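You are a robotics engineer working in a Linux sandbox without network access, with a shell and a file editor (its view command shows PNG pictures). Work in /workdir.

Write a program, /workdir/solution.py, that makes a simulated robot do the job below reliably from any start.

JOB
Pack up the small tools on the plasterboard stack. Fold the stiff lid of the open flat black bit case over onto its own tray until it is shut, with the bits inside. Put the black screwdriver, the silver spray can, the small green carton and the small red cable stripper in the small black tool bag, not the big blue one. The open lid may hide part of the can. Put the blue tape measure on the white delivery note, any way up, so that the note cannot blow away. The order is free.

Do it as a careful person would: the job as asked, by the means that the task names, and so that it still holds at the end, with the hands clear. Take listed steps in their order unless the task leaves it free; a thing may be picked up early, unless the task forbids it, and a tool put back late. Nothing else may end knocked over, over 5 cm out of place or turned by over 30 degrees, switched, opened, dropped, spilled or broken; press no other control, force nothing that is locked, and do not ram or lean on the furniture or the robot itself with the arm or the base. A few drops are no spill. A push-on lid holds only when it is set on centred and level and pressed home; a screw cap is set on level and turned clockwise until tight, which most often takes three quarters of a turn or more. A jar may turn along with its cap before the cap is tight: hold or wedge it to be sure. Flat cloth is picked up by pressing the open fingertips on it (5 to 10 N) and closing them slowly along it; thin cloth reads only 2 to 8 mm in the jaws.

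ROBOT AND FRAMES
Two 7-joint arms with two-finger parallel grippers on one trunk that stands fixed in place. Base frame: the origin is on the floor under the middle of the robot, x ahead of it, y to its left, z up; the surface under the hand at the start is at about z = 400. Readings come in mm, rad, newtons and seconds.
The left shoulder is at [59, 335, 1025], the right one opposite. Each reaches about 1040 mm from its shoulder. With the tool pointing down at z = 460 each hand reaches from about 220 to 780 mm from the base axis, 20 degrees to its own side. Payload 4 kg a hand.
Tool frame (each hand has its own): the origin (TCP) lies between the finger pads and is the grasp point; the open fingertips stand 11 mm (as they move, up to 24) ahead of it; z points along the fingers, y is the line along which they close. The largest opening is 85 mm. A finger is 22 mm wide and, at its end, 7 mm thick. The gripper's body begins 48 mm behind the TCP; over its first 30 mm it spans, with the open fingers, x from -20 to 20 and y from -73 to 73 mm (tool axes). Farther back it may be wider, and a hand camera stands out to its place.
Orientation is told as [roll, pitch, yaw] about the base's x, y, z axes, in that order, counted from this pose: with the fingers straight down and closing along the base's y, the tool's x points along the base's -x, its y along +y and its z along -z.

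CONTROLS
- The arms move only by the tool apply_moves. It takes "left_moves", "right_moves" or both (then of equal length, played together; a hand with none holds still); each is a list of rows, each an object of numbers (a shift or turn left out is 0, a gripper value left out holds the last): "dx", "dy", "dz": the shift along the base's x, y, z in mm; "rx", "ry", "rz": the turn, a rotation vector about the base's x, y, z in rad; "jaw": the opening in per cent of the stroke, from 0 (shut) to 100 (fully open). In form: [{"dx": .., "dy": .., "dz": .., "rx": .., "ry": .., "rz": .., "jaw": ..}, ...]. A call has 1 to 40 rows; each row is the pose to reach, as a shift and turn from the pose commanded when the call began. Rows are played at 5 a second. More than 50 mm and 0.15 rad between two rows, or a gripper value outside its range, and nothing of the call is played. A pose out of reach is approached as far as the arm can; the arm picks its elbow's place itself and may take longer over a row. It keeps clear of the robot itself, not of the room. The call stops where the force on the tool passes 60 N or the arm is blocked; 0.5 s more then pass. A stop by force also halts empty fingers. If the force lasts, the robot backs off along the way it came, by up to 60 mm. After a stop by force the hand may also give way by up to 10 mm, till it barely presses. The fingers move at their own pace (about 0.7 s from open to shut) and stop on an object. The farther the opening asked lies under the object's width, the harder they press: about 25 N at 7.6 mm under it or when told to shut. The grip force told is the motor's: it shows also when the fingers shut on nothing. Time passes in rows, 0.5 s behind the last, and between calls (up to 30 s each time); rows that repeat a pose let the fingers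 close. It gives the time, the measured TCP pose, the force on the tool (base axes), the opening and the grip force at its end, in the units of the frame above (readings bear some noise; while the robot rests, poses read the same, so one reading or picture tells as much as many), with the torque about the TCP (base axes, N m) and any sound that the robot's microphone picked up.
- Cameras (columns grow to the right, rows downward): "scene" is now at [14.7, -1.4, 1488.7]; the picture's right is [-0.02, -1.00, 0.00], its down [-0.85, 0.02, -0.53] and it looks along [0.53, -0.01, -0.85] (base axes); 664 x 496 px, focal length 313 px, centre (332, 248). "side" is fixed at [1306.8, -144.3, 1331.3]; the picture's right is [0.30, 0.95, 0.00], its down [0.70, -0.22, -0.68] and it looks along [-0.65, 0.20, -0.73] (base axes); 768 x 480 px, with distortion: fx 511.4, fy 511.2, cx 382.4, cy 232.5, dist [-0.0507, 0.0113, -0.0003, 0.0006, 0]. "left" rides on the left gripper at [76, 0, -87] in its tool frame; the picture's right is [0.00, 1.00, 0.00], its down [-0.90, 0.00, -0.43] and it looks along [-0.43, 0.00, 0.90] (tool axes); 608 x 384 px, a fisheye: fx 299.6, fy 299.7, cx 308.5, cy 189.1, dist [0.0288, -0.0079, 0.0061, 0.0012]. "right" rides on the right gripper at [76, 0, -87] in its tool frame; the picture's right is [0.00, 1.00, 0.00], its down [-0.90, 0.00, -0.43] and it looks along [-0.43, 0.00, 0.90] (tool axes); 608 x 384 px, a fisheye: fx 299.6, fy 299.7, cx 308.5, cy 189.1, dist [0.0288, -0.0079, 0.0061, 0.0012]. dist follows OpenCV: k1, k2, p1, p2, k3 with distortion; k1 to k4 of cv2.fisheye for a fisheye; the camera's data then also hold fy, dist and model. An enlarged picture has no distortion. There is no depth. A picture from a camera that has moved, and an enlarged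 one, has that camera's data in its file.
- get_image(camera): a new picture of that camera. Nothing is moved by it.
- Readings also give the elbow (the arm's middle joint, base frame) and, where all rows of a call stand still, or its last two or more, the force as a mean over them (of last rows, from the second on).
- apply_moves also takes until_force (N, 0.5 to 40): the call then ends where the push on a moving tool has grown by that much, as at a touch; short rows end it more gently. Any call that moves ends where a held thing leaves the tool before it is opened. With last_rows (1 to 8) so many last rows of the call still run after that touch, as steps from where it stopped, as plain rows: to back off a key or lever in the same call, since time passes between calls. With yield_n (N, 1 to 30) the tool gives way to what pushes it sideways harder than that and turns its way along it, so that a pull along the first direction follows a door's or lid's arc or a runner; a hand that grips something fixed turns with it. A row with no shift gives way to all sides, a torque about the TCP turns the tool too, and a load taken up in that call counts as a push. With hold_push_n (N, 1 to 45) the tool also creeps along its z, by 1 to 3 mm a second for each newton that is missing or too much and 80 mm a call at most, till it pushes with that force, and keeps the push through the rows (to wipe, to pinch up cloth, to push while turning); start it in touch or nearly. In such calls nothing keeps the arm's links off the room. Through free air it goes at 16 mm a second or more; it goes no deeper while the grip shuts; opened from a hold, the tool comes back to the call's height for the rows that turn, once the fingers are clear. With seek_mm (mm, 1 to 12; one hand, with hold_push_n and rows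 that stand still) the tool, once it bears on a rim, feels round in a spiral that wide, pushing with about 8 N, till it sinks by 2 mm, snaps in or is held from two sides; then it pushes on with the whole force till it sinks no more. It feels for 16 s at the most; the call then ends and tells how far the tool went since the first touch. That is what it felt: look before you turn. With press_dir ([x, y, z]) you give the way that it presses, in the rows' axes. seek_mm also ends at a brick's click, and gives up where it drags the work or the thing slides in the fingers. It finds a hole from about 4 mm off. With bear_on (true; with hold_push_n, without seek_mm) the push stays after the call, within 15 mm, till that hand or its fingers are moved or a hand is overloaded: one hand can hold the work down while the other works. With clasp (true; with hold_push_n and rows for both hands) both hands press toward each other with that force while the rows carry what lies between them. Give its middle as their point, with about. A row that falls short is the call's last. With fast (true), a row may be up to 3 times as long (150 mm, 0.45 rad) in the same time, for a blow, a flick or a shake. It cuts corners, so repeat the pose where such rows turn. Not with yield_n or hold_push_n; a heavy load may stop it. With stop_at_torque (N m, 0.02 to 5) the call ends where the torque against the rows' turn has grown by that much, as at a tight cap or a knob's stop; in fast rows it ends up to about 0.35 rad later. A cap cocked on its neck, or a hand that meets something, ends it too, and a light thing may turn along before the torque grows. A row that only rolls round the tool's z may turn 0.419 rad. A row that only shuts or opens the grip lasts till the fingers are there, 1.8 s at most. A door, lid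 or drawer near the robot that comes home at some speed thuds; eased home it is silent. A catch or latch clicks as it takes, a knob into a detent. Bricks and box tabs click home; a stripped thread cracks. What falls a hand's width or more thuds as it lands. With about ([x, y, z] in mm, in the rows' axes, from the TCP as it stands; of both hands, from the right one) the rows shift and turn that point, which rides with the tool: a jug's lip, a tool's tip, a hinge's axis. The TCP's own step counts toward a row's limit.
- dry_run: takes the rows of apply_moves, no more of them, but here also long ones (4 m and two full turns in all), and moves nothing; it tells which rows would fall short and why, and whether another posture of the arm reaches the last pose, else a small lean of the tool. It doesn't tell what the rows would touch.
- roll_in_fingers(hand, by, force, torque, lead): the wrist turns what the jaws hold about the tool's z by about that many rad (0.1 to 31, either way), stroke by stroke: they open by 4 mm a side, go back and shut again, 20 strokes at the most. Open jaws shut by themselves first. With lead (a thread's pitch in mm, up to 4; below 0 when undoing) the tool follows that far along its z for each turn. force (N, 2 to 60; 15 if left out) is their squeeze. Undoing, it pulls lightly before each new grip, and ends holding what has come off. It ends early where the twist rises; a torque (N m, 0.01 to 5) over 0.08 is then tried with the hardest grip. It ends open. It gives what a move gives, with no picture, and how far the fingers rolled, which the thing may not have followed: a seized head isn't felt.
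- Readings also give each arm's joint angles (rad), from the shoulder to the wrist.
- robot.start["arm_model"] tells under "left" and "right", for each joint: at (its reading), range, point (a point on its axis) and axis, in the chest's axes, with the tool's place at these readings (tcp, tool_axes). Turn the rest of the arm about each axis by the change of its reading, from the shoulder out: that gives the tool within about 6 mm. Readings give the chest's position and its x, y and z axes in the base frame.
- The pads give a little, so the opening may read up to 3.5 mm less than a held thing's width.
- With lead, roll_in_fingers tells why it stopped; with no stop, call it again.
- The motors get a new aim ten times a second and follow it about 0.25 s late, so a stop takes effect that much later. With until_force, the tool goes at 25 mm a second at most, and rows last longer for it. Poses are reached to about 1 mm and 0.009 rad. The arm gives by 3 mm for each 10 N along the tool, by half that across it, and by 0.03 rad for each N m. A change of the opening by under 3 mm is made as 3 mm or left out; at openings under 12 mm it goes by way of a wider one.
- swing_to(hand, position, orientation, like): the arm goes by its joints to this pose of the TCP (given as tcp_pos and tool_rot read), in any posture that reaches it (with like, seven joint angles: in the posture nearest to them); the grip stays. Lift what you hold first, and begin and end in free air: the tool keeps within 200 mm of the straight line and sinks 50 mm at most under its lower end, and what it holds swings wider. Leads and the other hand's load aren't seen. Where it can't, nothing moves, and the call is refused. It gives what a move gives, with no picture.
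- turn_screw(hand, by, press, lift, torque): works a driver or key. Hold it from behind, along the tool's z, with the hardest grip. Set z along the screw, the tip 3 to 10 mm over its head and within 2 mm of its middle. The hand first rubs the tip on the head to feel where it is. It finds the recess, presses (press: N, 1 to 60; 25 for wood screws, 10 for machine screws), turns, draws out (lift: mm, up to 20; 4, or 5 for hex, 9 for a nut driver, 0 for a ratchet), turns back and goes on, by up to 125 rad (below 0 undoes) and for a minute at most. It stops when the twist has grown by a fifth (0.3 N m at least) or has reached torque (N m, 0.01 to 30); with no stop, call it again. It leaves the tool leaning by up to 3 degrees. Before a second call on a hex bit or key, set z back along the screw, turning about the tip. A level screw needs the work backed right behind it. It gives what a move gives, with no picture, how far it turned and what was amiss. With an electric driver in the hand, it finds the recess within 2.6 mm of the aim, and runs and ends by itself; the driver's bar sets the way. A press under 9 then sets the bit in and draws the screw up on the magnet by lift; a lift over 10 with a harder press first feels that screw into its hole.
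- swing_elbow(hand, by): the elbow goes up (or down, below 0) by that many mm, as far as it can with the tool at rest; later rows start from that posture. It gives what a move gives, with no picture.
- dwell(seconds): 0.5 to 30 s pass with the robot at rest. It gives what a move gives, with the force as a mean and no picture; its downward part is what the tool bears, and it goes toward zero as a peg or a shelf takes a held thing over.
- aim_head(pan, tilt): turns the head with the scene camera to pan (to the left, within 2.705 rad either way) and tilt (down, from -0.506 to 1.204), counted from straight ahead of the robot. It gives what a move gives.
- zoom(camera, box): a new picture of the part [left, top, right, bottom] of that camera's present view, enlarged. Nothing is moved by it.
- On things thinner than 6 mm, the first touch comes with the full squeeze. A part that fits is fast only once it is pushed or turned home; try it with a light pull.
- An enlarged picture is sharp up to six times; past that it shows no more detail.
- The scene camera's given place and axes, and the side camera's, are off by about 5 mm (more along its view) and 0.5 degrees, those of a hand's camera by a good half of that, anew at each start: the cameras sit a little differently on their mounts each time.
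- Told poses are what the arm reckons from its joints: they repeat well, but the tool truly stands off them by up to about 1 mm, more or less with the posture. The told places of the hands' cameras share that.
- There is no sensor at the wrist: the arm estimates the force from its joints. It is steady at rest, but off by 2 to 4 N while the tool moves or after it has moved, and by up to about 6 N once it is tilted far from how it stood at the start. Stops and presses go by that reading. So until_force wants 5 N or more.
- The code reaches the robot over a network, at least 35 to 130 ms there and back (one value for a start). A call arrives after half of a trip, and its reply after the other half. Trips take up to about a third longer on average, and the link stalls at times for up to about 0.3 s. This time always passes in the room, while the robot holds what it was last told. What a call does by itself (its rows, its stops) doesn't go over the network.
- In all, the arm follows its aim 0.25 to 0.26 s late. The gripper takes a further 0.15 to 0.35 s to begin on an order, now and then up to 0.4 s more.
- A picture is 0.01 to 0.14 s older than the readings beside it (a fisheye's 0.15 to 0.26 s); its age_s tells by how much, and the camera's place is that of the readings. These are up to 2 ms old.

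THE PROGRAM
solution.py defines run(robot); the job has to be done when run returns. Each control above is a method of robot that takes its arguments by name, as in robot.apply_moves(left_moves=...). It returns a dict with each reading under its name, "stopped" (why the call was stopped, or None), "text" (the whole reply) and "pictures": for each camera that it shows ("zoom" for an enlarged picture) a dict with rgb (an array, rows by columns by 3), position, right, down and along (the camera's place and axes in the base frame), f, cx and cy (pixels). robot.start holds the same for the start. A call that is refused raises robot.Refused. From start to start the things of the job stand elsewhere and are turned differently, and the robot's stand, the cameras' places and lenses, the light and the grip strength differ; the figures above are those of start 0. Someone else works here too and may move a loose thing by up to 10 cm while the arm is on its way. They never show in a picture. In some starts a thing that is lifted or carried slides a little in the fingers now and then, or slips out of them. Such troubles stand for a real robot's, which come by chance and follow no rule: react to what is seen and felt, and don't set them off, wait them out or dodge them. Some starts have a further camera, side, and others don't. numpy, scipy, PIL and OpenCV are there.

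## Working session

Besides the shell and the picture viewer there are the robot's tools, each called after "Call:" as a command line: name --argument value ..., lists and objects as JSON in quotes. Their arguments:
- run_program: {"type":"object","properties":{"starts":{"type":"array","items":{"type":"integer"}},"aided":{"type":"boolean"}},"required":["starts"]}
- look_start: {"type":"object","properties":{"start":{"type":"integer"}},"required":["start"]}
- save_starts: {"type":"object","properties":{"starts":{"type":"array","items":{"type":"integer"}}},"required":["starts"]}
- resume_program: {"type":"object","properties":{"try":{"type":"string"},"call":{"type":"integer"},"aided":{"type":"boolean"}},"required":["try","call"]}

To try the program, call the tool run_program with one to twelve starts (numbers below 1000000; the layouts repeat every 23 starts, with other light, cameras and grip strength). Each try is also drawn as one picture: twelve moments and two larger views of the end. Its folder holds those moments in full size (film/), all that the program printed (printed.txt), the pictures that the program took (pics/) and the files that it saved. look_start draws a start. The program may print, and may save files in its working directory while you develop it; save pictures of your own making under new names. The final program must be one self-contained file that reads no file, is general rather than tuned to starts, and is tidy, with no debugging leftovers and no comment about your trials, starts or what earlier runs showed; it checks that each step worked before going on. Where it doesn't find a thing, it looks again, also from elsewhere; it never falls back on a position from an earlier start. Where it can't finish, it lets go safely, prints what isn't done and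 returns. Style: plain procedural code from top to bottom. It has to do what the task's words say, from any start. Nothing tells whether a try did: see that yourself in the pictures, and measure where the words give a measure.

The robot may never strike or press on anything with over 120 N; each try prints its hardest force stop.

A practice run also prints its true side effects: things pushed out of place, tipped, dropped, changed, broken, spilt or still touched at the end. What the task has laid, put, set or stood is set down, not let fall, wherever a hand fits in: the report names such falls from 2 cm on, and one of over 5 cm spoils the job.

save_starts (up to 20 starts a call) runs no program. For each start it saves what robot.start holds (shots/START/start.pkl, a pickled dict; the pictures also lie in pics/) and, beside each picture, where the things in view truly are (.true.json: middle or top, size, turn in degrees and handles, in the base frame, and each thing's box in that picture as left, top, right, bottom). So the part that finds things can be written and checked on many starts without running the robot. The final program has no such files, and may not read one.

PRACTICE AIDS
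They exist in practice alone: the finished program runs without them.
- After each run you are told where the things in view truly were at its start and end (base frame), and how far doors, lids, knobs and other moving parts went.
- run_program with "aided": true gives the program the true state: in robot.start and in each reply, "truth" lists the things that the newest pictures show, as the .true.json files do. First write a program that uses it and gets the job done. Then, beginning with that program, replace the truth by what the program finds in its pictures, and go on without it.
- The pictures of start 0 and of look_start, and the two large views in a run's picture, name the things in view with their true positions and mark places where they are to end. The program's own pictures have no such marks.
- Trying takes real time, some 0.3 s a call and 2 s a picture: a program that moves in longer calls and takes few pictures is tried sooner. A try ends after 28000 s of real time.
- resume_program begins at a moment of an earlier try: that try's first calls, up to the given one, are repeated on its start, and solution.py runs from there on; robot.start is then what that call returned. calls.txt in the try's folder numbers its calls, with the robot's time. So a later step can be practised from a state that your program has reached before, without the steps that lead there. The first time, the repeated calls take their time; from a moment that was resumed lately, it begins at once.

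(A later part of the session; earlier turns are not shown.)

View /workdir/view/a.png

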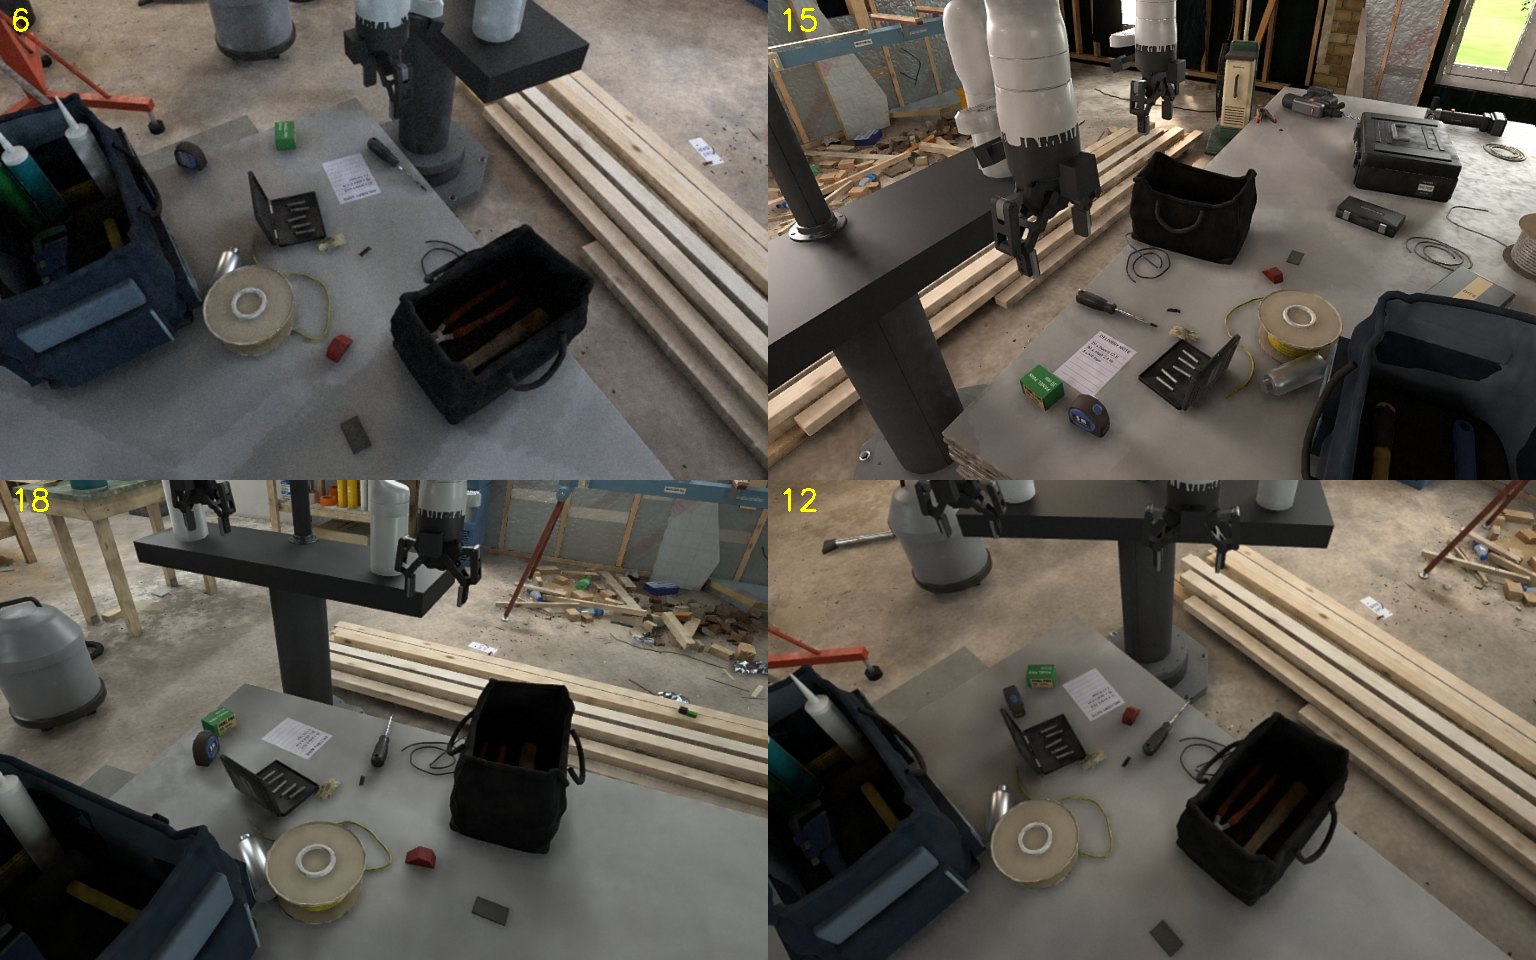

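```bash
cd /workdir; cat > solution.py <<'E'
import numpy as np, time, pickle, os, sys
from scipy.spatial.transform import Rotation as Rot
R0=np.diag([-1.,1,-1])
def run(robot):
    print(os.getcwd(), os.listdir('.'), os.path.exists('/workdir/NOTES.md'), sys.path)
    st=dict(robot.start)
    def pose(h): return np.array(st[h+'_tcp_pos']), Rot.from_euler('xyz',st[h+'_tool_rot']).as_matrix()
    def go(h,p,R=np.eye(3),jaw=None):
        p0,Ra=pose(h); d=np.array(p)-p0; rv=Rot.from_matrix(R@Ra.T).as_rotvec()
        n=int(max(np.linalg.norm(d)/45,np.linalg.norm(rv)/.14))+1
        rows=[dict(zip(['dx','dy','dz','rx','ry','rz'],map(float,np.r_[d,rv]*(i+1)/n))) for i in range(n)]
        if jaw is not None: rows[-1]['jaw']=jaw
        t=time.time(); r=robot.apply_moves(**{h+'_moves':rows}); st.update(r); print('real',time.time()-t, n, list(r['pictures']), r['text']); return r
    pics={}
    def keep(name,r):
        for k,v in r['pictures'].items(): pics[name]=v
    def zoom_at(name,P,half):
        c=robot.start['pictures']['scene']; d=np.array(P)-c['position']
        u=c['cx']+c['f']*d@c['right']/(d@c['along']); v=c['cy']+c['f']*d@c['down']/(d@c['along'])
        t=time.time(); r=robot.zoom(camera='scene',box=[int(u-half),int(v-half*.75),int(u+half),int(v+half*.75)]); print('zoom',time.time()-t,r['text'],{k:v for k,v in r['pictures']['zoom'].items() if k!='rgb'}); keep(name,r)
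    zoom_at('lhand',[586,223,1000],110)
    go('left',[450,560,950]); go('right',[450,-560,950])
    zoom_at('all',[620,0,400],150)
    zoom_at('can',[760,-180,420],55)
    zoom_at('bag',[784,357,500],70)
    go('right',[650,-200,720]); keep('r1',robot.get_image(camera='right'))
    r=robot.zoom(camera='right',box=[200,110,420,260]); keep('r1z',r); print(r['text'],{k:v for k,v in r['pictures']['zoom'].items() if k!='rgb'}, r['pictures']['zoom']['rgb'].shape)
    r=robot.zoom(camera='right',box=[0,0,608,384]); keep('r1f',r); print(r['text'],{k:v for k,v in r['pictures']['zoom'].items() if k!='rgb'}, r['pictures']['zoom']['rgb'].shape)
    go('left',[660,370,780]); keep('l1',robot.get_image(camera='left'))
    r=robot.zoom(camera='left',box=[150,40,470,280]); keep('l1z',r)
    print(robot.dry_run(left_moves=[dict(dx=124,dy=-13,dz=-330)]))
    print(robot.dry_run(right_moves=[dict(dx=158,dy=5,dz=-290,ry=-0.4)]))
    pickle.dump(pics,open('pics.pkl','wb'))
E
```

```text
(no output)
```

Call:
run_program --starts '[0]' --aided true

```text
start 0: the program ran to its end; ended at 12 s after 15 calls; force stops 0; side effects: none; picture: runs/003_start0/film.png
truly, at the start (base frame, mm): bit case lid middle [644.0, -178.0, 468.0], turned to 100.0 degrees (shut 0.0, open 110.0); flat screwdriver middle [530.0, 106.0, 415.0], turned -45.0 degrees; small tool bag top [784.0, 357.0, 421.0], turned -39.0 degrees; silicone spray can middle [808.0, -195.0, 426.0], turned -81.0 degrees; cable stripper middle [682.0, 41.0, 413.0], turned 45.0 degrees; panel pins box middle [319.0, -131.0, 420.0], turned -98.0 degrees; tape measure middle [558.0, -310.0, 433.0], turned 58.0 degrees; delivery note middle [438.0, -42.0, 400.0], its own corners [[348.0, -49.0, 400.0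], [415.0, -130.0, 400.0], [529.0, -36.0, 400.0], [462.0, 45.0, 400.0]], 100% lying open
truly, at the end (base frame, mm): bit case lid middle [644.0, -178.0, 468.0], turned to 100.0 degrees (shut 0.0, open 110.0); flat screwdriver middle [530.0, 106.0, 415.0], turned -45.0 degrees; small tool bag top [784.0, 357.0, 421.0], turned -39.0 degrees; silicone spray can middle [808.0, -195.0, 426.0], turned -81.0 degrees; cable stripper middle [682.0, 41.0, 413.0], turned 45.0 degrees; panel pins box middle [319.0, -131.0, 420.0], turned -98.0 degrees; tape measure middle [558.0, -310.0, 433.0], turned 58.0 degrees; delivery note middle [438.0, -42.0, 400.0], its own corners [[348.0, -49.0, 400.0], [415.0, -130.0, 400.0], [529.0, -36.0, 400.0], [462.0, 45.0, 400.0]], 100% lying open; driver bit middle [605.0, -116.0, 407.0], turned -52.0 degrees; driver bit middle [621.0, -98.0, 407.0], turned -57.0 degrees; driver bit middle [564.0, -136.0, 407.0], turned -57.0 degrees; driver bit middle [577.0, -120.0, 407.0], turned -62.0 degrees; bit case middle [603.0, -115.0, 405.0], turned -147.0 degrees; driver bit middle [635.0, -82.0, 407.0], turned -62.0 degrees; small tool bag middle [784.0, 357.0, 497.0], turned -39.0 degrees; water pump pliers middle [753.0, 317.0, 429.0], turned -39.0 degrees
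truly, parts that move: bit case lid turns from 0 (shut) to 110 (open) degrees: 100 at the start, 100 to 100 on the way, 100 at the end
[647.0, -183.0, 526.0]], 'moves': 'turns', 'axis': [0.84, 0.54, 0.0], 'pivot': [634.0, -163.0, 411.0], 'now': 100.0, 'shut_open': [0.0, 110.0]}, {'name': 'flat screwdriver', 'centre': [530.0, 106.0, 415.0], 'size': [214.0, 34.0, 31.0], 'yaw': -45.0, 'tilt': 0, 'foot_top_z': [400.0, 431.0], 'handles': [[488.0, 149.0, 415.0]]}, {'name': 'small tool bag', 'top': [784.0, 357.0, 421.0], 'size': [265.0, 160.0], 'yaw': -39.0}, {'name': 'silicone spray can', 'centre': [808.0, -195.0, 426.0], 'size': [52.0, 52.0, 135.0], 'yaw': -81.0, 'tilt': 90, 'foot_top_z': [400.0, 452.0]}, {'name': 'cable stripper', 'centre': [682.0, 41.0, 413.0], 'size': [60.0, 30.0, 26.0], 'yaw': 45.0, 'tilt': 0, 'foot_top_z': [400.0, 426.0]}, {'name': 'panel pins box', 'centre': [319.0, -131.0, 420.0], 'size': [70.0, 50.0, 40.0], 'yaw': -98.0, 'tilt': 0, 'foot_top_z': [400.0, 440.0]}, {'name': 'tape measure', 'centre': [558.0, -310.0, 433.0], 'size': [72.0, 32.0, 67.0], 'yaw': 58.0, 'tilt': 1, 'foot_top_z': [400.0, 467.0]}, {'name': 'delivery note', 'centre': [438.0, -42.0, 400.0], 'corners': [[462.0, 45.0, 400.0], [348.0, -49.0, 400.0], [415.0, -130.0, 400.0], [529.0, -36.0, 400.0]], 'top_z': 401.0, 'own_corners': [[348.0, -49.0, 400.0], [415.0, -130.0, 400.0], [529.0, -36.0, 400.0], [462.0, 45.0, 400.0]], 'lies_open': 1.0}, {'name': 'driver bit', 'centre': [605.0, -116.0, 407.0], 'size': [43.0, 6.0, 7.0], 'yaw': -52.0, 'tilt': 30, 'foot_top_z': [402.0, 412.0]}, {'name': 'driver bit', 'centre': [621.0, -98.0, 407.0], 'size': [43.0, 6.0, 7.0], 'yaw': -57.0, 'tilt': 30, 'foot_top_z': [402.0, 412.0]}, {'name': 'driver bit', 'centre': [564.0, -136.0, 407.0], 'size': [43.0, 6.0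, 7.0], 'yaw': -57.0, 'tilt': 30, 'foot_top_z': [402.0, 412.0]}, {'name': 'driver bit', 'centre': [577.0, -120.0, 407.0], 'size': [43.0, 6.0, 7.0], 'yaw': -62.0, 'tilt': 30, 'foot_top_z': [402.0, 412.0]}, {'name': 'bit case', 'centre': [603.0, -115.0, 405.0], 'size': [140.0, 110.0, 11.0], 'yaw': -147.0, 'tilt': 0, 'foot_top_z': [400.0, 411.0]}, {'name': 'driver bit', 'centre': [635.0, -82.0, 407.0], 'size': [43.0, 6.0, 7.0], 'yaw': -62.0, 'tilt': 30, 'foot_top_z': [402.0, 412.0]}, {'name': 'small tool bag', 'centre': [784.0, 357.0, 497.0], 'size': [305.0, 290.0, 191.0], 'yaw': -39.0, 'tilt': 0, 'foot_top_z': [400.0, 593.0]}, {'name': 'water pump pliers', 'centre': [753.0, 317.0, 429.0], 'size': [243.0, 58.0, 17.0], 'yaw': -39.0, 'tilt': 0, 'foot_top_z': [420.0, 438.0], 'handles': [[709.0, 353.0, 429.0]]}], 'pictures': {}}
```

```bash
cd /workdir; ls -R runs/003_start0 | head -60; cut -c1-900 runs/003_start0/printed.txt | head -90; cat runs/003_start0/calls.txt | cut -c1-150; grep -o "{'stopped.\{0,700\}" runs/003_start0/printed.txt | tail -2
```

```text
runs/003_start0:
calls.txt
film
film.png
pics
pics.pkl
printed.txt
solution.py

runs/003_start0/film:
00_0s.png
01_0s.png
02_5s.png
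03_5s.png
04_5s.png
05_5s.png
06_12s.png
07_12s.png
08_12s.png
09_12s.png
10_12s.png
11_12s.png

runs/003_start0/pics:
000_left.json
000_left.png
000_right.json
000_right.png
000_scene.json
000_scene.png
000_side.json
000_side.png
001_zoom.json
001_zoom.png
005_zoom.json
005_zoom.png
006_zoom.json
006_zoom.png
007_zoom.json
007_zoom.png
009_right.json
009_right.png
010_zoom.json
010_zoom.png
011_zoom.json
011_zoom.png
014_left.json
014_left.png
015_zoom.json
015_zoom.png
zoom 0.7043077945709229 3.01 times; it has an f, cx and cy of its own {'position': array([ 1.4700e+01, -1.4000e+00,  1.4887e+03]), 'right': array([-0.0203, -0.9998,  0.    ]), 'down': array([-0.8481,  0.0172, -0.5296]), 'along': array([ 0.5295, -0.0108, -0.8482]), 'f': 940.1, 'cx': 644.6, 'cy': 541.1, 'age_s': 0.076}
real 3.2514731884002686 9 [] time_s: 2.5
left_tcp_pos: [449.5, 559.6, 950.9]
left_tool_rot: [-0.003, -0.004, 0.0]
left_wrist_force: [1.2, -2.1, 0.8]
left_wrist_torque: [0.42, 0.25, 0.05]
left_gripper_width: 85.1
left_gripper_force: 0.1
left_joint angles: [-1.248, 0.803, -1.309, 1.606, 0.787, 1.356, 2.978]
left_elbow: [145.1, 615.9, 1322.2]
right_tcp_pos: [564.6, -272.7, 894.8]
right_tool_rot: [0.0, 0.0, 0.0]
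right_wrist_force: [-0.7, -0.1, 0.6]
right_wrist_torque: [-0.05, 0.01, 0.01]
right_gripper_width: 85.1
right_gripper_force: 0.2
right_joint angles: [-0.426, 0.845, -1.012, 1.492, 0.742, 1.22, 2.449]
right_elbow: [340.1, -465.8, 1308.1]
left joints allow a turn about the tool's z of: [0.349, -6.283]
chest position: [0.3, -0.1, 1024.8]
chest axes: [[1.0, 0.0001, 0.0], [-0.0001, 1.0, 0.0], [0.0, 0.0, 1.0]]
head pan, tilt: [-0.021, 1.012]
real 3.1124460697174072 7 [] time_s: 5.2
left_tcp_pos: [450.0, 559.5, 950.4]
left_tool_rot: [0.0, 0.0, 0.002]
left_wrist_force: [0.3, -0.6, 0.6]
left_wrist_torque: [0.18, 0.11, 0.01]
left_gripper_width: 85.1
left_gripper_force: 0.0
left_joint angles: [-1.241, 0.801, -1.304, 1.604, 0.789, 1.356, 2.974]
left_elbow: [146.9, 615.0, 1321.9]
right_tcp_pos: [450.7, -558.8, 950.5]
right_tool_rot: [0.0, 0.0, 0.0]
right_wrist_force: [-3.2, 1.2, -0.9]
right_wrist_torque: [-0.12, -0.47, 0.13]
right_gripper_width: 85.1
right_gripper_force: 0.0
right_joint angles: [-1.239, 0.803, -1.307, 1.602, 0.791, 1.36, 2.972]
right_elbow: [147.9, -615.9, 1320.9]
right joints allow a turn about the tool's z of: [6.283, -0.349]
chest position: [0.3, -0.1, 1024.8]
chest axes: [[1.0, 0.0, 0.0], [0.0, 1.0, 0.0], [0.0, 0.0, 1.0]]
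head pan, tilt: [-0.021, 1.012]
zoom 0.7172842025756836 2.20 times; it has an f, cx and cy of its own {'position': array([ 1.4700e+01, -1.4000e+00,  1.4887e+03]), 'right': array([-0.0204, -0.9998,  0.    ]), 'down': array([-0.8481,  0.0173, -0.5296]), 'along': array([ 0.5295, -0.0108, -0.8482]), 'f': 689.4, 'cx': 340.8, 'cy': 213.8, 'age_s': 0.091}
zoom 0.5201220512390137 6.04 times; it has an f, cx and cy of its own {'position': array([ 1.4700e+01, -1.4000e+00,  1.4887e+03]), 'right': array([-0.0204, -0.9998,  0.    ]), 'down': array([-0.8481,  0.0173, -0.5296]), 'along': array([ 0.5295, -0.0108, -0.8482]), 'f': 1887.8, 'cx': 96.6, 'cy': 350.6, 'age_s': 0.094}
zoom 0.4849247932434082 4.72 times; it has an f, cx and cy of its own {'position': array([ 1.4700e+01, -1.4000e+00,  1.4887e+03]), 'right': array([-0.0203, -0.9998,  0.    ]), 'down': array([-0.848 ,  0.0173, -0.5296]), 'along': array([ 0.5295, -0.0108, -0.8482]), 'f': 1477.3, 'cx': 780.8, 'cy': 396.8, 'age_s': 0.097}
real 4.426768779754639 11 [] time_s: 8.9
left_tcp_pos: [450.1, 559.3, 950.3]
left_tool_rot: [0.0, 0.0, 0.002]
left_wrist_force: [0.8, -0.6, -0.1]
left_wrist_torque: [0.11, 0.11, -0.02]
left_gripper_width: 85.1
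left_gripper_force: 0.0
left_joint angles: [-1.241, 0.801, -1.304, 1.604, 0.789, 1.356, 2.974]
left_elbow: [146.9, 615.0, 1321.9]
right_tcp_pos: [649.5, -202.2, 720.1]
right_tool_rot: [0.0, 0.0, 0.0]
right_wrist_force: [-0.9, 0.0, 0.0]
right_wrist_torque: [0.02, -0.01, -0.11]
right_gripper_width: 85.1
right_gripper_force: 0.0
right_joint angles: [-0.183, 1.265, -0.939, 1.21, 1.012, 1.138, 2.344]
right_elbow: [451.0, -411.1, 1157.1]
right joints allow a turn about the tool's z of: [6.283, -0.698]
chest position: [0.3, -0.1, 1024.8]
chest axes: [[1.0, 0.0, 0.0], [0.0, 1.0, 0.0], [0.0, 0.0, 1.0]]
head pan, tilt: [-0.021, 1.012]
2.59 times; it has an f, cx and cy of its own {'position': array([ 573.4, -203.3,  806.8]), 'right': array([-0.0012,  1.    ,  0.0015]), 'down': array([9.024e-01, 5.000e-04, 4.309e-01]), 'along': array([ 0.4309,  0.0019, -0.9024]), 'f': 775.9, 'cx': 299.3, 'cy': 315.6, 'age_s': 0.218} (608, 608, 3)
0.47 times; it has an f, cx and cy of its own {'position': array([ 573.4, -203.4,  806.8]), 'right': array([-0.0012,  1.    ,  0.0015]), 'down': array([9.024e-01, 4.000e-04, 4.309e-01]), 'along': array([ 0.4309,  0.0018, -0.9024]), 'f': 141.7, 'cx': 303.8, 'cy': 303.8, 'age_s': 0.222} (608, 608, 3)
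real 3.4645748138427734 8 [] time_s: 12.0
left_tcp_pos: [659.9, 370.6, 780.0]
left_tool_rot: [0.0, 0.0, 0.002]
left_wrist_force: [0.4, -1.0, -0.5]
left_wrist_torque: [0.18, 0.14, 0.01]
left_gripper_width: 85.1
left_gripper_force: 0.1
left_joint angles: [-0.483, 1.185, -1.004, 1.201, 0.976, 1.236, 2.639]
left_elbow: [400.0, 517.2, 1188.1]
right_tcp_pos: [649.7, -202.2, 720.4]
right_tool_rot: [0.0, 0.0, 0.0]
right_wrist_force: [-1.1, -0.1, -0.6]
right_wrist_torque: [0.0, -0.1, -0.05]
right_gripper_width: 85.1
right_gripper_force: 0.1
right_joint angles: [-0.183, 1.264, -0.939, 1.208, 1.012, 1.138, 2.344]
right_elbow: [451.0, -411.1, 1157.1]
left joints allow a turn about the tool's z of: [0.524, -6.283]
chest position: [0.3, -0.1, 1024.8]
chest axes: [[1.0, 0.0, 0.0], [0.0, 1.0, 0.0], [0.0, 0.0, 1.0]]
1 0.1 s zoom
2 2.5 s apply_moves
3 5.2 s apply_moves
4 5.2 s zoom
5 5.3 s zoom
6 5.4 s zoom
7 8.9 s apply_moves
8 9.0 s get_image
9 9.0 s zoom
10 9.1 s zoom
11 12.0 s apply_moves
12 12.1 s get_image
13 12.2 s zoom
14 12.2 s dry_run
15 12.3 s dry_run
{'stopped': None, 'text': 'left hand would fall short: row 1 (row 1: joint 7 at its end (1 is at the shoulder); short by 64.0 mm and 0.0 rad; no clear posture reaches the last pose from here; it does with the tool turned by [0.0, -0.524, 0.0] rad about the base axes)', 'left hand would fall short': 'row 1 (row 1: joint 7 at its end (1 is at the shoulder); short by 64.0 mm and 0.0 rad; no clear posture reaches the last pose from here; it does with the tool turned by [0.0, -0.524, 0.0] rad about the base axes)', 'truth': [{'name': 'bit case lid', 'centre': [644.0, -178.0, 468.0], 'handles': [[647.0, -183.0, 526.0]], 'moves': 'turns', 'axis': [0.84, 0.54, 0.0], 'pivot': [634.0, -163.0, 411.0], 'now': 10
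{'stopped': None, 'text': 'every row is in reach', 'every row is in reach': '', 'truth': [{'name': 'bit case lid', 'centre': [644.0, -178.0, 468.0], 'handles': [[647.0, -183.0, 526.0]], 'moves': 'turns', 'axis': [0.84, 0.54, 0.0], 'pivot': [634.0, -163.0, 411.0], 'now': 100.0, 'shut_open': [0.0, 110.0]}, {'name': 'flat screwdriver', 'centre': [530.0, 106.0, 415.0], 'size': [214.0, 34.0, 31.0], 'yaw': -45.0, 'tilt': 0, 'foot_top_z': [400.0, 431.0], 'handles': [[488.0, 149.0, 415.0]]}, {'name': 'small tool bag', 'top': [784.0, 357.0, 421.0], 'size': [265.0, 160.0], 'yaw': -39.0}, {'name': 'silicone spray can', 'centre': [808.0, -195.0, 426.0], 'size': [52.0, 52.0, 135.0], 'yaw': -81.0, 'tilt': 90, 'foo
```

```bash
cd /workdir/runs/003_start0/pics; python3 -c "
import cv2,numpy as np
def L(n):
    im=cv2.imread(n); im=(255*(im/255.)**.7).astype('uint8'); o=np.zeros((608,664,3),'uint8'); o[:im.shape[0],:im.shape[1]]=im; return o
m=np.vstack([np.hstack([L('001_zoom.png'),L('006_zoom.png'),L('007_zoom.png')]),np.hstack([L('009_right.png'),L('010_zoom.png'),L('015_zoom.png')])])
cv2.imwrite('/workdir/view/a.png',m)"
```

```text
(no output)
```

View /workdir/view/a.png

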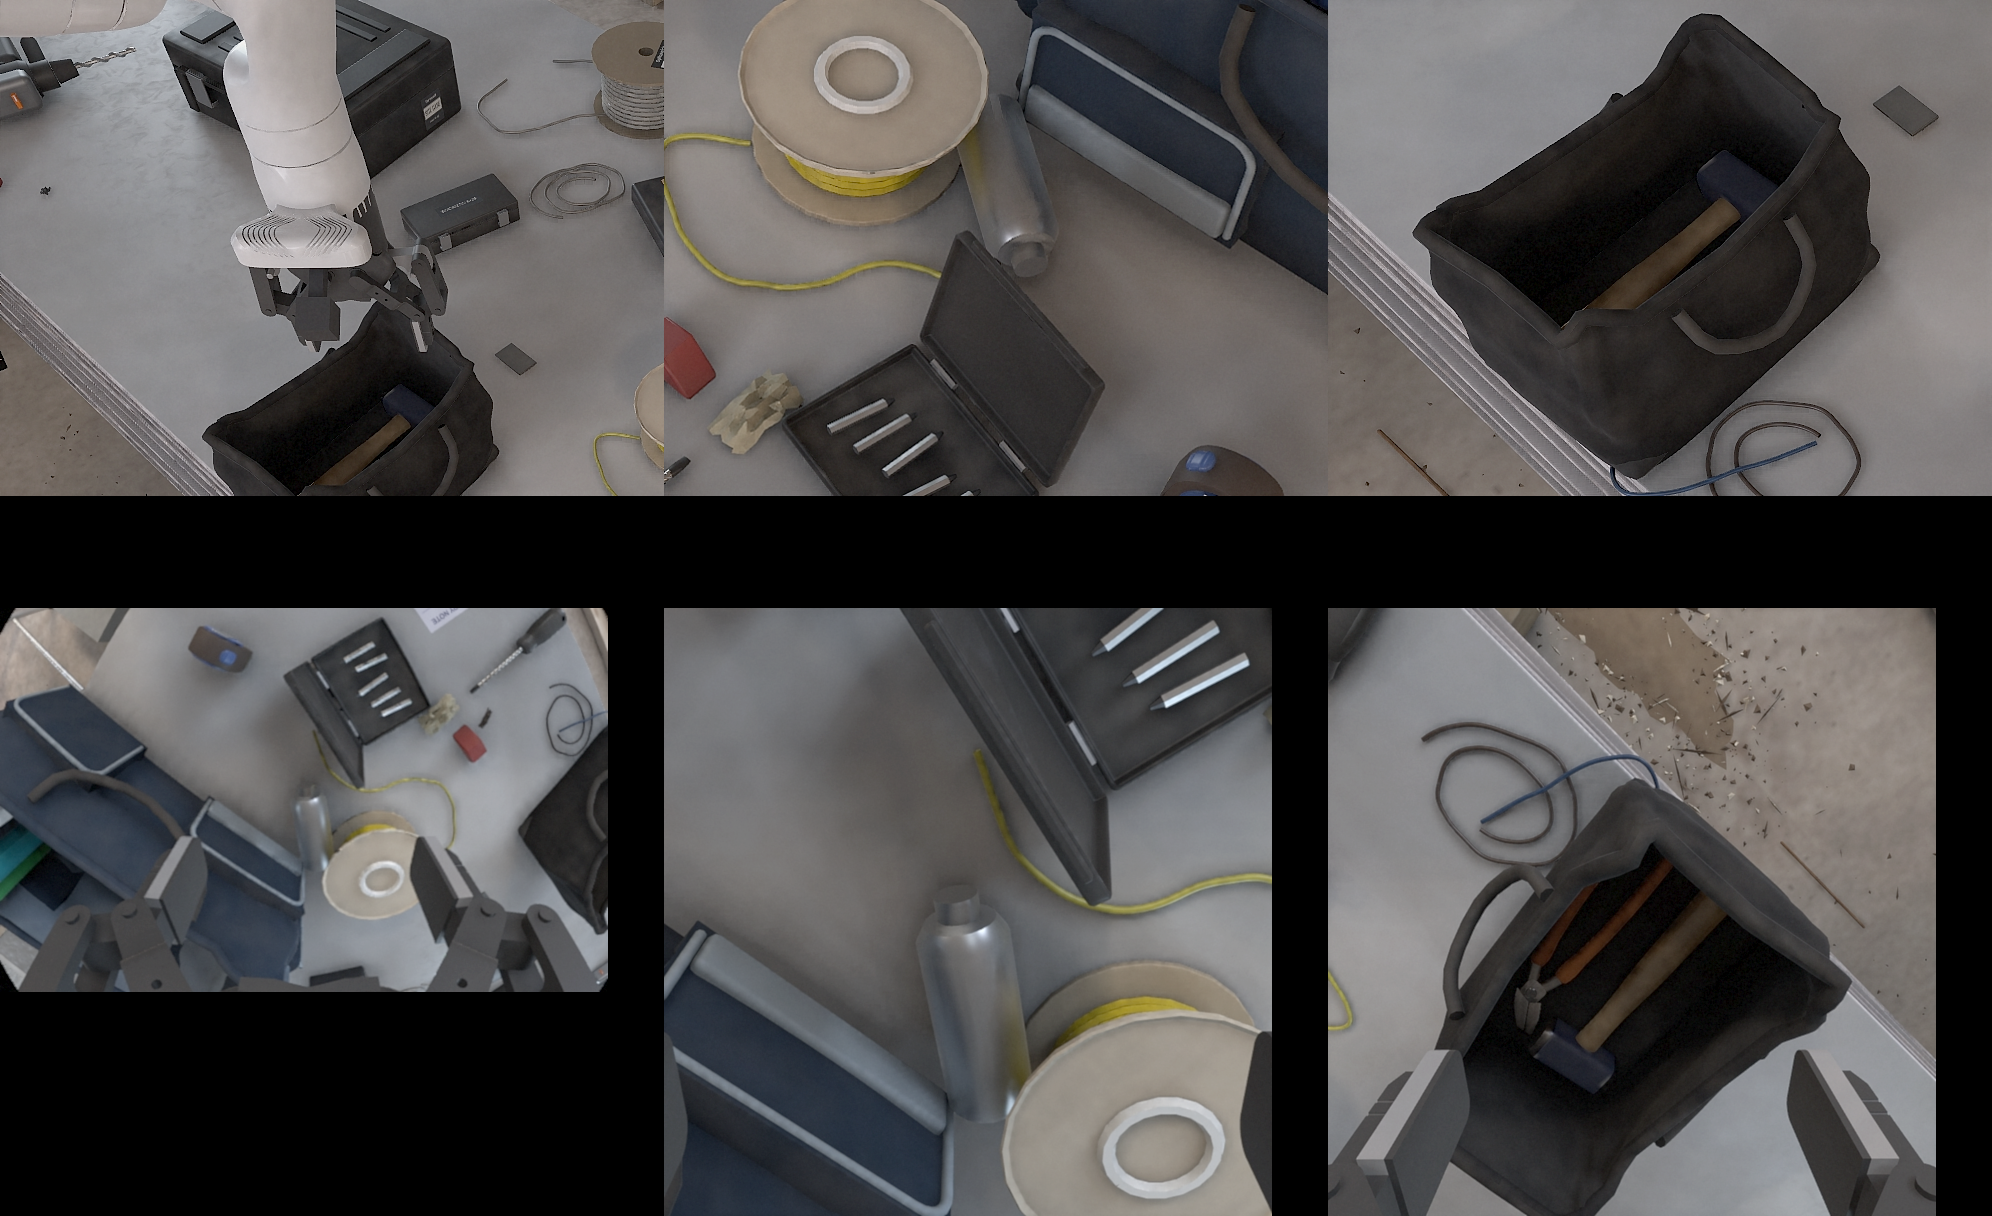

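```bash
cd /workdir; cat > dev/base.py <<'E'
import numpy as np, cv2, pickle, time
from scipy.spatial.transform import Rotation as Rot
DOWN=np.diag([-1.,1,-1])
def rotm(q): return (Rot.from_rotvec([q[3],q[4],0])*Rot.from_rotvec([0,0,q[5]])).as_matrix()@DOWN
def pose_of(p,R,near):
    z=-R[:,2]; ax=np.array([-z[1],z[0],0]); s=np.linalg.norm(ax)
    t=ax*np.arctan2(s,z[2])/max(s,1e-9)
    M=Rot.from_rotvec(-t).as_matrix()@R@DOWN
    yaw=np.arctan2(M[1,0],M[0,0]); yaw=near+(yaw-near+np.pi)%(2*np.pi)-np.pi
    return np.r_[p,t[:2],yaw]
def lean(az,ang):
    "fingers point toward azimuth az, by ang from vertical"
    return [np.sin(az)*ang,-np.cos(az)*ang]
def project(pic,P):
    d=np.asarray(P,float)-pic['position']
    x,y,z=d@pic['right'],d@pic['down'],d@pic['along']
    if pic.get('model')=='fisheye':
        r=np.hypot(x,y)+1e-9; t=np.arctan2(r,z); k=pic['dist']
        s=t*(1+k[0]*t**2+k[1]*t**4+k[2]*t**6+k[3]*t**8)/r
    else: s=1/np.maximum(z,1)
    return np.stack([pic['cx']+pic['f']*x*s,pic['cy']+pic['f']*y*s],-1)
def ray(pic,uv):
    return pic['along']+pic['right']*(uv[0]-pic['cx'])/pic['f']+pic['down']*(uv[1]-pic['cy'])/pic['f']
def ortho(pic,x0,x1,y0,y1,z,res=1.,yaw=0,org=(0,0)):
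    X,Y=np.meshgrid(np.arange(x1,x0,-res),np.arange(y1,y0,-res),indexing='ij')
    c,s=np.cos(yaw),np.sin(yaw)
    uv=project(pic,np.stack([org[0]+c*X-s*Y,org[1]+s*X+c*Y,X*0+z],-1)).astype('f4')
    return cv2.remap(pic['rgb'],uv[...,0],uv[...,1],cv2.INTER_LINEAR)
class Bot:
    def __init__(s,robot):
        s.r=robot; s.st=dict(robot.start); s.pics={}; s.yaw={'left':2.,'right':-2.}
        s.cam={k:v for k,v in robot.start.get('pictures',{}).items()}
    def q(s,h):
        q=pose_of(np.array(s.st[h+'_tcp_pos']),Rot.from_euler('xyz',s.st[h+'_tool_rot']).as_matrix()@DOWN,s.yaw[h]); return q
    def rows(s,h,way,step=45,turn=.14):
        q0=s.q(h); R0=rotm(q0); a=q0; rows=[]
        for b in way:
            b=np.array(b,float); n=int(max(np.linalg.norm(b[:3]-a[:3])/step,(np.linalg.norm(b[3:5]-a[3:5])+abs(b[5]-a[5]))/turn))+1
            for i in range(n):
                c=a+(b-a)*(i+1)/n
                rows.append(c)
            a=b
        return rows
    def torows(s,h,qs):
        q0=s.q(h); R0=rotm(q0)
        return [dict(zip(['dx','dy','dz','rx','ry','rz'],map(float,np.r_[c[:3]-q0[:3],Rot.from_matrix(rotm(c)@R0.T).as_rotvec()]))) for c in qs]
    def go(s,h,*way,jaw=None,step=45,turn=.14,quiet=False,**kw):
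        qs=s.rows(h,way,step,turn)
        while qs:
            part,qs=qs[:38],qs[38:]
            rows=s.torows(h,part+[part[-1]])
            if jaw is not None:
                for r in rows: r['jaw']=jaw
            r=s.r.apply_moves(**{h+'_moves':rows},**kw); s.st.update(r); s.yaw[h]=part[-1][5]
            if r['stopped']: break
        if not quiet: s.say(h,r,way[-1])
        return r
    def say(s,h,r,tgt=None):
        extra=[l for l in r['text'].split('\n') if not l.startswith(('left_','right_','chest','head','time_s','left joints','right joints'))]
        print(f"{r['time_s']:.1f} {h} q",np.round(s.q(h),2).tolist(),'err',None if tgt is None else np.round(s.q(h)[:3]-tgt[:3],1).tolist(),'F',r[h+'_wrist_force'],'T',r[h+'_wrist_torque'],'w',r[h+'_gripper_width'],r[h+'_gripper_force'],'J',np.round(r[h+'_joint angles'],2).tolist(),r['stopped'],extra)
    def jaw(s,h,v):
        r=s.r.apply_moves(**{h+'_moves':[{'jaw':v}]}); s.st.update(r); s.say(h,r); return r
    def dry(s,h,*way):
        r=s.r.dry_run(**{h+'_moves':s.torows(h,s.rows(h,way,300,.8))}); print('dry',r['text']); return r
    def campose(s,h):
        if h=='scene': return s.cam['scene']
        q=s.q(h); R=rotm(q)
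        return dict(position=q[:3]+R@[76,0,-87],right=R@[0,1,0],down=R@[-.902,0,-.431],along=R@[-.431,0,.902],f=299.6,cx=308.5,cy=189.1,dist=[0.0288,-0.0079,0.0061,0.0012],model='fisheye')
    def zoom(s,name,cam,P,rad):
        c=s.campose(cam); pts=np.array(P)+rad*np.array([[1,0,0],[-1,0,0],[0,1,0],[0,-1,0],[0,0,.5],[0,0,-.5]])
        uv=project(c,pts); W,H=(664,496) if cam=='scene' else (608,384)
        box=[int(max(0,uv[:,0].min())),int(max(0,uv[:,1].min())),int(min(W,uv[:,0].max())),int(min(H,uv[:,1].max()))]
        r=s.r.zoom(camera=cam,box=box); s.pics[name]=dict(r['pictures']['zoom'],truth=r.get('truth'),st={k:v for k,v in s.st.items() if k.startswith(('left_','right_'))}); return r
    def get(s,name,cam):
        r=s.r.get_image(camera=cam); s.pics[name]=dict(r['pictures'][cam],truth=r.get('truth'),st={k:v for k,v in s.st.items() if k.startswith(('left_','right_'))}); s.cam[cam]=r['pictures'][cam]; return r
    def save(s): pickle.dump(s.pics,open('pics.pkl','wb'))
def truth(r,name):
    return [t for t in r.get('truth') or [] if t['name']==name]
E
cat > solution.py <<'E'
import sys; sys.path.insert(0,'/workdir/dev')
from base import *
def run(robot):
    b=Bot(robot)
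    # hand geometry, seen by the right hand's camera and the head
    b.go('right',[450,-560,950,0,0,0])
    b.go('left',[620,100,950,*lean(0,1.0),np.pi/2]); b.zoom('h1','scene',b.q('left')[:3]-rotm(b.q('left'))[:,2]*110,190)
    b.jaw('left',0); b.zoom('h2','scene',b.q('left')[:3]-rotm(b.q('left'))[:,2]*110,190)
    b.go('left',[620,100,950,*lean(0,1.0),np.pi]); b.zoom('h3','scene',b.q('left')[:3]-rotm(b.q('left'))[:,2]*110,190)
    b.jaw('left',50); b.zoom('h4','scene',b.q('left')[:3]-rotm(b.q('left'))[:,2]*110,190)
    b.jaw('left',100); b.zoom('h5','scene',b.q('left')[:3]-rotm(b.q('left'))[:,2]*110,190)
    a=np.radians(141)
    for i,q in enumerate([[720,370,800,0,0,a],[690,450,800,0,0,a],[760,280,800,0,0,a],[600,300,720,*lean(0.3,.9),a],[720,480,720,*lean(-.7,.7),a]]):
        b.go('left',q); b.zoom(f'bag{i}','left',[784,357,520],220)
    b.go('left',[450,450,900,0,0,a])
    # lid
    ax=np.array([.84,.54,0]); ax/=np.linalg.norm(ax); n=np.array([-ax[1],ax[0],0]); piv=np.array([634,-163,411.]); up=np.array([0,0,1.])
    yaw=np.arctan2(ax[1],ax[0])-np.pi/2
    b.go('right',[*(piv-60*n+up*200),0,0,yaw],jaw=0)
    b.go('right',[*(piv-60*n+up*115),0,0,yaw])
    for d in (-40,-30,-20,-10,0,10):
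        b.go('right',[*(piv+d*n+up*115),0,0,yaw],step=3)
        r=b.zoom(f'lid{d}','scene',piv,150); print([(t.get('now'),t.get('pivot'),t.get('axis')) for t in truth(r,'bit case lid')])
    b.save()
E
```

```text
(no output)
```

Call:
run_program --starts '[0]' --aided true

```text
start 0: the program ran to its end; ended at 45 s after 36 calls; force stops 0; side effects: none; picture: runs/004_start0/film.png
truly, at the start (base frame, mm): bit case lid middle [644.0, -178.0, 468.0], turned to 100.0 degrees (shut 0.0, open 110.0); flat screwdriver middle [530.0, 106.0, 415.0], turned -45.0 degrees; small tool bag top [784.0, 357.0, 421.0], turned -39.0 degrees; silicone spray can middle [808.0, -195.0, 426.0], turned -81.0 degrees; cable stripper middle [682.0, 41.0, 413.0], turned 45.0 degrees; panel pins box middle [319.0, -131.0, 420.0], turned -98.0 degrees; tape measure middle [558.0, -310.0, 433.0], turned 58.0 degrees; delivery note middle [438.0, -42.0, 400.0], its own corners [[348.0, -49.0, 400.0], [415.0, -130.0, 400.0], [529.0, -36.0, 400.0], [462.0, 45.0, 400.0]], 100% lying open
truly, at the end (base frame, mm): bit case lid middle [626.0, -152.0, 470.0], turned to 72.8 degrees (shut 0.0, open 110.0); flat screwdriver middle [530.0, 106.0, 415.0], turned -45.0 degrees; small tool bag top [784.0, 357.0, 421.0], turned -39.0 degrees; silicone spray can middle [808.0, -195.0, 426.0], turned -81.0 degrees; cable stripper middle [682.0, 41.0, 413.0], turned 45.0 degrees; panel pins box middle [319.0, -131.0, 420.0], turned -98.0 degrees; tape measure middle [558.0, -310.0, 433.0], turned 58.0 degrees; delivery note middle [438.0, -42.0, 400.0], its own corners [[348.0, -49.0, 400.0], [415.0, -130.0, 400.0], [529.0, -36.0, 400.0], [462.0, 45.0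, 400.0]], 100% lying open; driver bit middle [602.0, -113.0, 407.0], turned -52.0 degrees; driver bit middle [619.0, -96.0, 407.0], turned -57.0 degrees; bit case middle [600.0, -112.0, 405.0], turned -147.0 degrees; driver bit middle [574.0, -117.0, 407.0], turned -62.0 degrees; driver bit middle [561.0, -133.0, 407.0], turned -57.0 degrees; driver bit middle [632.0, -80.0, 407.0], turned -62.0 degrees; tape scrap middle [642.0, -15.0, 407.0], turned -45.0 degrees; yellow wire offcut middle [777.0, -49.0, 402.0]
truly, parts that move: bit case lid turns from 0 (shut) to 110 (open) degrees: 100 at the start, 72.8 to 100 on the way, 72.8 at the end
]
21.6 left q [759.8, 279.2, 799.4, 0.0, 0.01, 2.46] err [-0.2, -0.8, -0.6] F [-0.3, -0.3, -0.2] T [0.02, 0.03, -0.02] w 84.8 0.0 J [0.01, 1.23, -0.27, 0.54, 0.26, 1.39, 0.53] None []
25.0 left q [600.6, 300.5, 720.3, 0.26, -0.86, 2.47] err [0.6, 0.5, 0.3] F [0.4, 0.4, 0.5] T [-0.16, 0.13, -0.16] w 84.8 0.0 J [0.92, 1.31, 0.82, 2.23, -0.02, -0.76, -0.16] None []
27.8 left q [719.3, 480.5, 719.4, -0.45, -0.53, 2.46] err [-0.7, 0.5, -0.6] F [0.9, -0.6, 0.3] T [-0.08, 0.12, 0.08] w 84.8 0.0 J [-0.19, 1.21, 0.61, 1.35, 1.55, -1.13, -0.97] None []
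30.2 left q [450.3, 449.4, 900.2, 0.0, -0.0, 2.46] err [0.3, -0.6, 0.2] F [2.0, -0.5, -0.4] T [0.14, 0.35, -0.04] w 84.8 0.1 J [0.5, 0.68, 1.25, 1.89, 2.42, -1.12, -1.44] None []
33.5 right q [666.3, -213.3, 610.9, 0.0, -0.0, -1.0] err [-0.1, 0.2, -0.1] F [-2.2, 0.9, 0.2] T [-0.08, -0.24, -0.06] w 0.0 20.6 J [-0.1, 1.39, -0.68, 1.1, 0.88, 0.93, 1.46] None []
34.6 right q [665.6, -213.1, 525.5, 0.0, 0.0, -0.99] err [-0.8, 0.4, -0.5] F [-2.1, 1.2, -2.9] T [-0.06, -0.31, 0.05] w 0.0 20.1 J [-0.07, 1.55, -0.66, 0.99, 0.94, 0.86, 1.48] None []
36.8 right q [657.0, -196.9, 526.2, 0.0, -0.0, -1.0] err [1.4, -0.3, 0.2] F [-0.8, 0.0, 0.0] T [0.08, -0.17, 0.0] w 0.0 20.1 J [-0.04, 1.54, -0.64, 1.02, 0.94, 0.84, 1.43] None []
[(100.0, [634.0, -163.0, 411.0], [0.84, 0.54, 0.0])]
38.4 right q [649.9, -188.6, 526.2, -0.0, 0.0, -1.0] err [-0.3, -0.4, 0.2] F [-1.0, -0.5, -0.5] T [0.12, -0.15, -0.03] w 0.0 14.4 J [-0.03, 1.53, -0.64, 1.05, 0.94, 0.83, 1.4] None []
[(94.6, [633.0, -162.0, 411.0], [0.84, 0.54, 0.0])]
40.1 right q [644.7, -179.3, 526.5, 0.0, -0.0, -1.0] err [-0.1, 0.5, 0.5] F [-1.6, 0.5, 0.2] T [0.03, -0.22, -0.05] w 0.0 20.4 J [-0.02, 1.52, -0.63, 1.07, 0.94, 0.82, 1.37] None []
[(88.9, [633.0, -162.0, 411.0], [0.84, 0.54, 0.0])]
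41.7 right q [639.2, -171.7, 525.8, 0.0, -0.0, -1.0] err [-0.2, -0.3, -0.2] F [-0.5, -0.7, 0.2] T [0.07, -0.07, -0.07] w 0.0 19.7 J [-0.0, 1.52, -0.62, 1.08, 0.94, 0.81, 1.35] None []
[(84.2, [632.0, -161.0, 411.0], [0.84, 0.54, 0.0])]
43.3 right q [634.6, -162.6, 525.8, 0.0, -0.0, -1.0] err [0.6, 0.4, -0.2] F [-0.6, 0.2, 0.6] T [0.03, -0.11, 0.06] w 0.0 14.7 J [0.01, 1.52, -0.62, 1.09, 0.94, 0.8, 1.33] None []
[(78.4, [632.0, -160.0, 411.0], [0.84, 0.54, 0.0])]
45.0 right q [627.8, -155.1, 526.3, -0.0, -0.0, -1.0] err [-0.8, -0.5, 0.3] F [-0.8, -0.6, -0.7] T [0.28, -0.13, -0.08] w 0.0 20.0 J [0.03, 1.51, -0.61, 1.11, 0.94, 0.79, 1.3] None []
[(72.8, [631.0, -160.0, 411.0], [0.84, 0.54, 0.0])]
```

```bash
cd /workdir; cat > dev/v1.py <<'E'
import sys; sys.path.insert(0,'/workdir/dev')
from base import *
P=pickle.load(open('runs/004_start0/pics.pkl','rb'))
def plane(pic,o,u,v,ur,vr,res=.5):
    U,V=np.meshgrid(np.arange(*ur,res),np.arange(*vr,res))
    uv=project(pic,o+U[...,None]*u+V[...,None]*v).astype('f4')
    im=cv2.remap(pic['rgb'],uv[...,0],uv[...,1],cv2.INTER_LINEAR); im=(255*(im/255.)**.6).astype('uint8')
    for a in range(int(np.ceil(ur[0]/20))*20,ur[1],20):
        x=int((a-ur[0])/res); im[:,x]=im[:,x]*.6+np.array([0,255,255])*.4*(1 if a%100==0 else .4); cv2.putText(im,str(a),(x-8,10),0,.3,(255,255,0))
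    for a in range(int(np.ceil(vr[0]/20))*20,vr[1],20):
        y=int((a-vr[0])/res); im[y]=im[y]*.6+np.array([0,255,255])*.4*(1 if a%100==0 else .4); cv2.putText(im,str(a),(0,y+3),0,.3,(255,255,0))
    return im
ims=[]
for n in ['h1','h2','h3','h4','h5']:
    p=P[n]; st=p['st']; o=np.array(st['left_tcp_pos']); R=Rot.from_euler('xyz',st['left_tool_rot']).as_matrix()@DOWN
    print(n,(p['position']-o)@R,st['left_gripper_width'])
    ims.append(plane(p,o,R[:,0] if n in('h1','h2') else R[:,1],R[:,2],(-80,120) if n in('h1','h2') else (-90,90),(-240,40)))
cv2.imwrite('view/a.png',np.hstack(ims)[...,::-1])
ims=[]
for n in range(5):
    im=P[f'bag{n}']['rgb']; ims.append((255*(im/255.)**.5).astype('uint8'))
ims.append(ims[0]*0)
cv2.imwrite('view/b.png',np.vstack([np.hstack(ims[:3]),np.hstack(ims[3:])])[...,::-1])
E
python3 dev/v1.py; head -12 runs/004_start0/printed.txt | cut -c1-260
```

```text
h1 [  97.37784483 -126.54525265 -800.49531814] 85.1
h2 [ 100.43846174 -126.07573108 -800.31331704] 0.0
h3 [ 125.86815258  103.8376729  -800.41236613] 0.0
h4 [ 125.93287576  101.95393168 -800.61895844] 42.2
h5 [ 125.84872866  101.95387765 -800.56492824] 84.8
2.3 right q [449.8, -560.8, 950.5, 0.0, -0.0, 0.0] err [-0.2, -0.8, 0.5] F [-2.2, 0.8, -1.6] T [-0.02, -0.33, 0.01] w 85.1 0.0 J [-1.24, 0.8, -1.31, 1.6, 0.79, 1.36, 2.98] None []
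7.1 left q [619.8, 99.4, 950.2, 0.0, -1.0, 1.57] err [-0.2, -0.6, 0.2] F [0.2, 0.9, -1.0] T [-0.28, 0.07, -0.24] w 85.1 0.0 J [1.43, 0.86, 1.21, 2.08, 0.59, -0.29, 0.17] None []
8.9 left q [619.7, 99.9, 950.0, 0.0, -1.0, 1.58] err None F [0.1, 1.2, -0.7] T [-0.32, -0.04, -0.34] w 0.0 19.4 J [1.42, 0.85, 1.21, 2.09, 0.58, -0.29, 0.17] None []
12.1 left q [620.4, 100.2, 950.1, -0.0, -1.0, 3.14] err [0.4, 0.2, 0.1] F [0.8, -0.8, 0.8] T [-0.12, 0.19, -0.03] w 0.0 19.6 J [1.3, 0.71, 0.95, 2.09, -0.16, -0.25, -0.56] None []
13.6 left q [620.4, 100.0, 950.1, -0.0, -1.0, 3.14] err None F [0.8, -0.7, 0.9] T [-0.13, 0.21, -0.03] w 42.2 0.0 J [1.3, 0.71, 0.96, 2.09, -0.16, -0.25, -0.56] None []
15.0 left q [620.4, 100.0, 950.2, -0.0, -1.0, 3.14] err None F [0.8, -0.7, 0.8] T [-0.13, 0.2, -0.03] w 84.8 0.1 J [1.3, 0.71, 0.96, 2.09, -0.16, -0.25, -0.56] None []
18.4 left q [719.5, 370.1, 799.6, -0.0, -0.0, 2.46] err [-0.5, 0.1, -0.4] F [1.8, -0.4, 0.2] T [-0.03, 0.23, 0.04] w 84.8 0.0 J [-0.17, 1.09, -0.3, 0.88, 0.28, 1.2, 0.6] None []
19.6 left q [690.4, 450.1, 800.9, 0.0, -0.0, 2.45] err [0.4, 0.1, 0.9] F [0.7, -0.6, 0.2] T [0.06, 0.04, -0.03] w 84.8 0.0 J [-0.31, 1.04, -0.3, 1.0, 0.29, 1.14, 0.72] None []
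21.6 left q [759.8, 279.2, 799.4, 0.0, 0.01, 2.46] err [-0.2, -0.8, -0.6] F [-0.3, -0.3, -0.2] T [0.02, 0.03, -0.02] w 84.8 0.0 J [0.01, 1.23, -0.27, 0.54, 0.26, 1.39, 0.53] None []
25.0 left q [600.6, 300.5, 720.3, 0.26, -0.86, 2.47] err [0.6, 0.5, 0.3] F [0.4, 0.4, 0.5] T [-0.16, 0.13, -0.16] w 84.8 0.0 J [0.92, 1.31, 0.82, 2.23, -0.02, -0.76, -0.16] None []
27.8 left q [719.3, 480.5, 719.4, -0.45, -0.53, 2.46] err [-0.7, 0.5, -0.6] F [0.9, -0.6, 0.3] T [-0.08, 0.12, 0.08] w 84.8 0.0 J [-0.19, 1.21, 0.61, 1.35, 1.55, -1.13, -0.97] None []
30.2 left q [450.3, 449.4, 900.2, 0.0, -0.0, 2.46] err [0.3, -0.6, 0.2] F [2.0, -0.5, -0.4] T [0.14, 0.35, -0.04] w 84.8 0.1 J [0.5, 0.68, 1.25, 1.89, 2.42, -1.12, -1.44] None []
```

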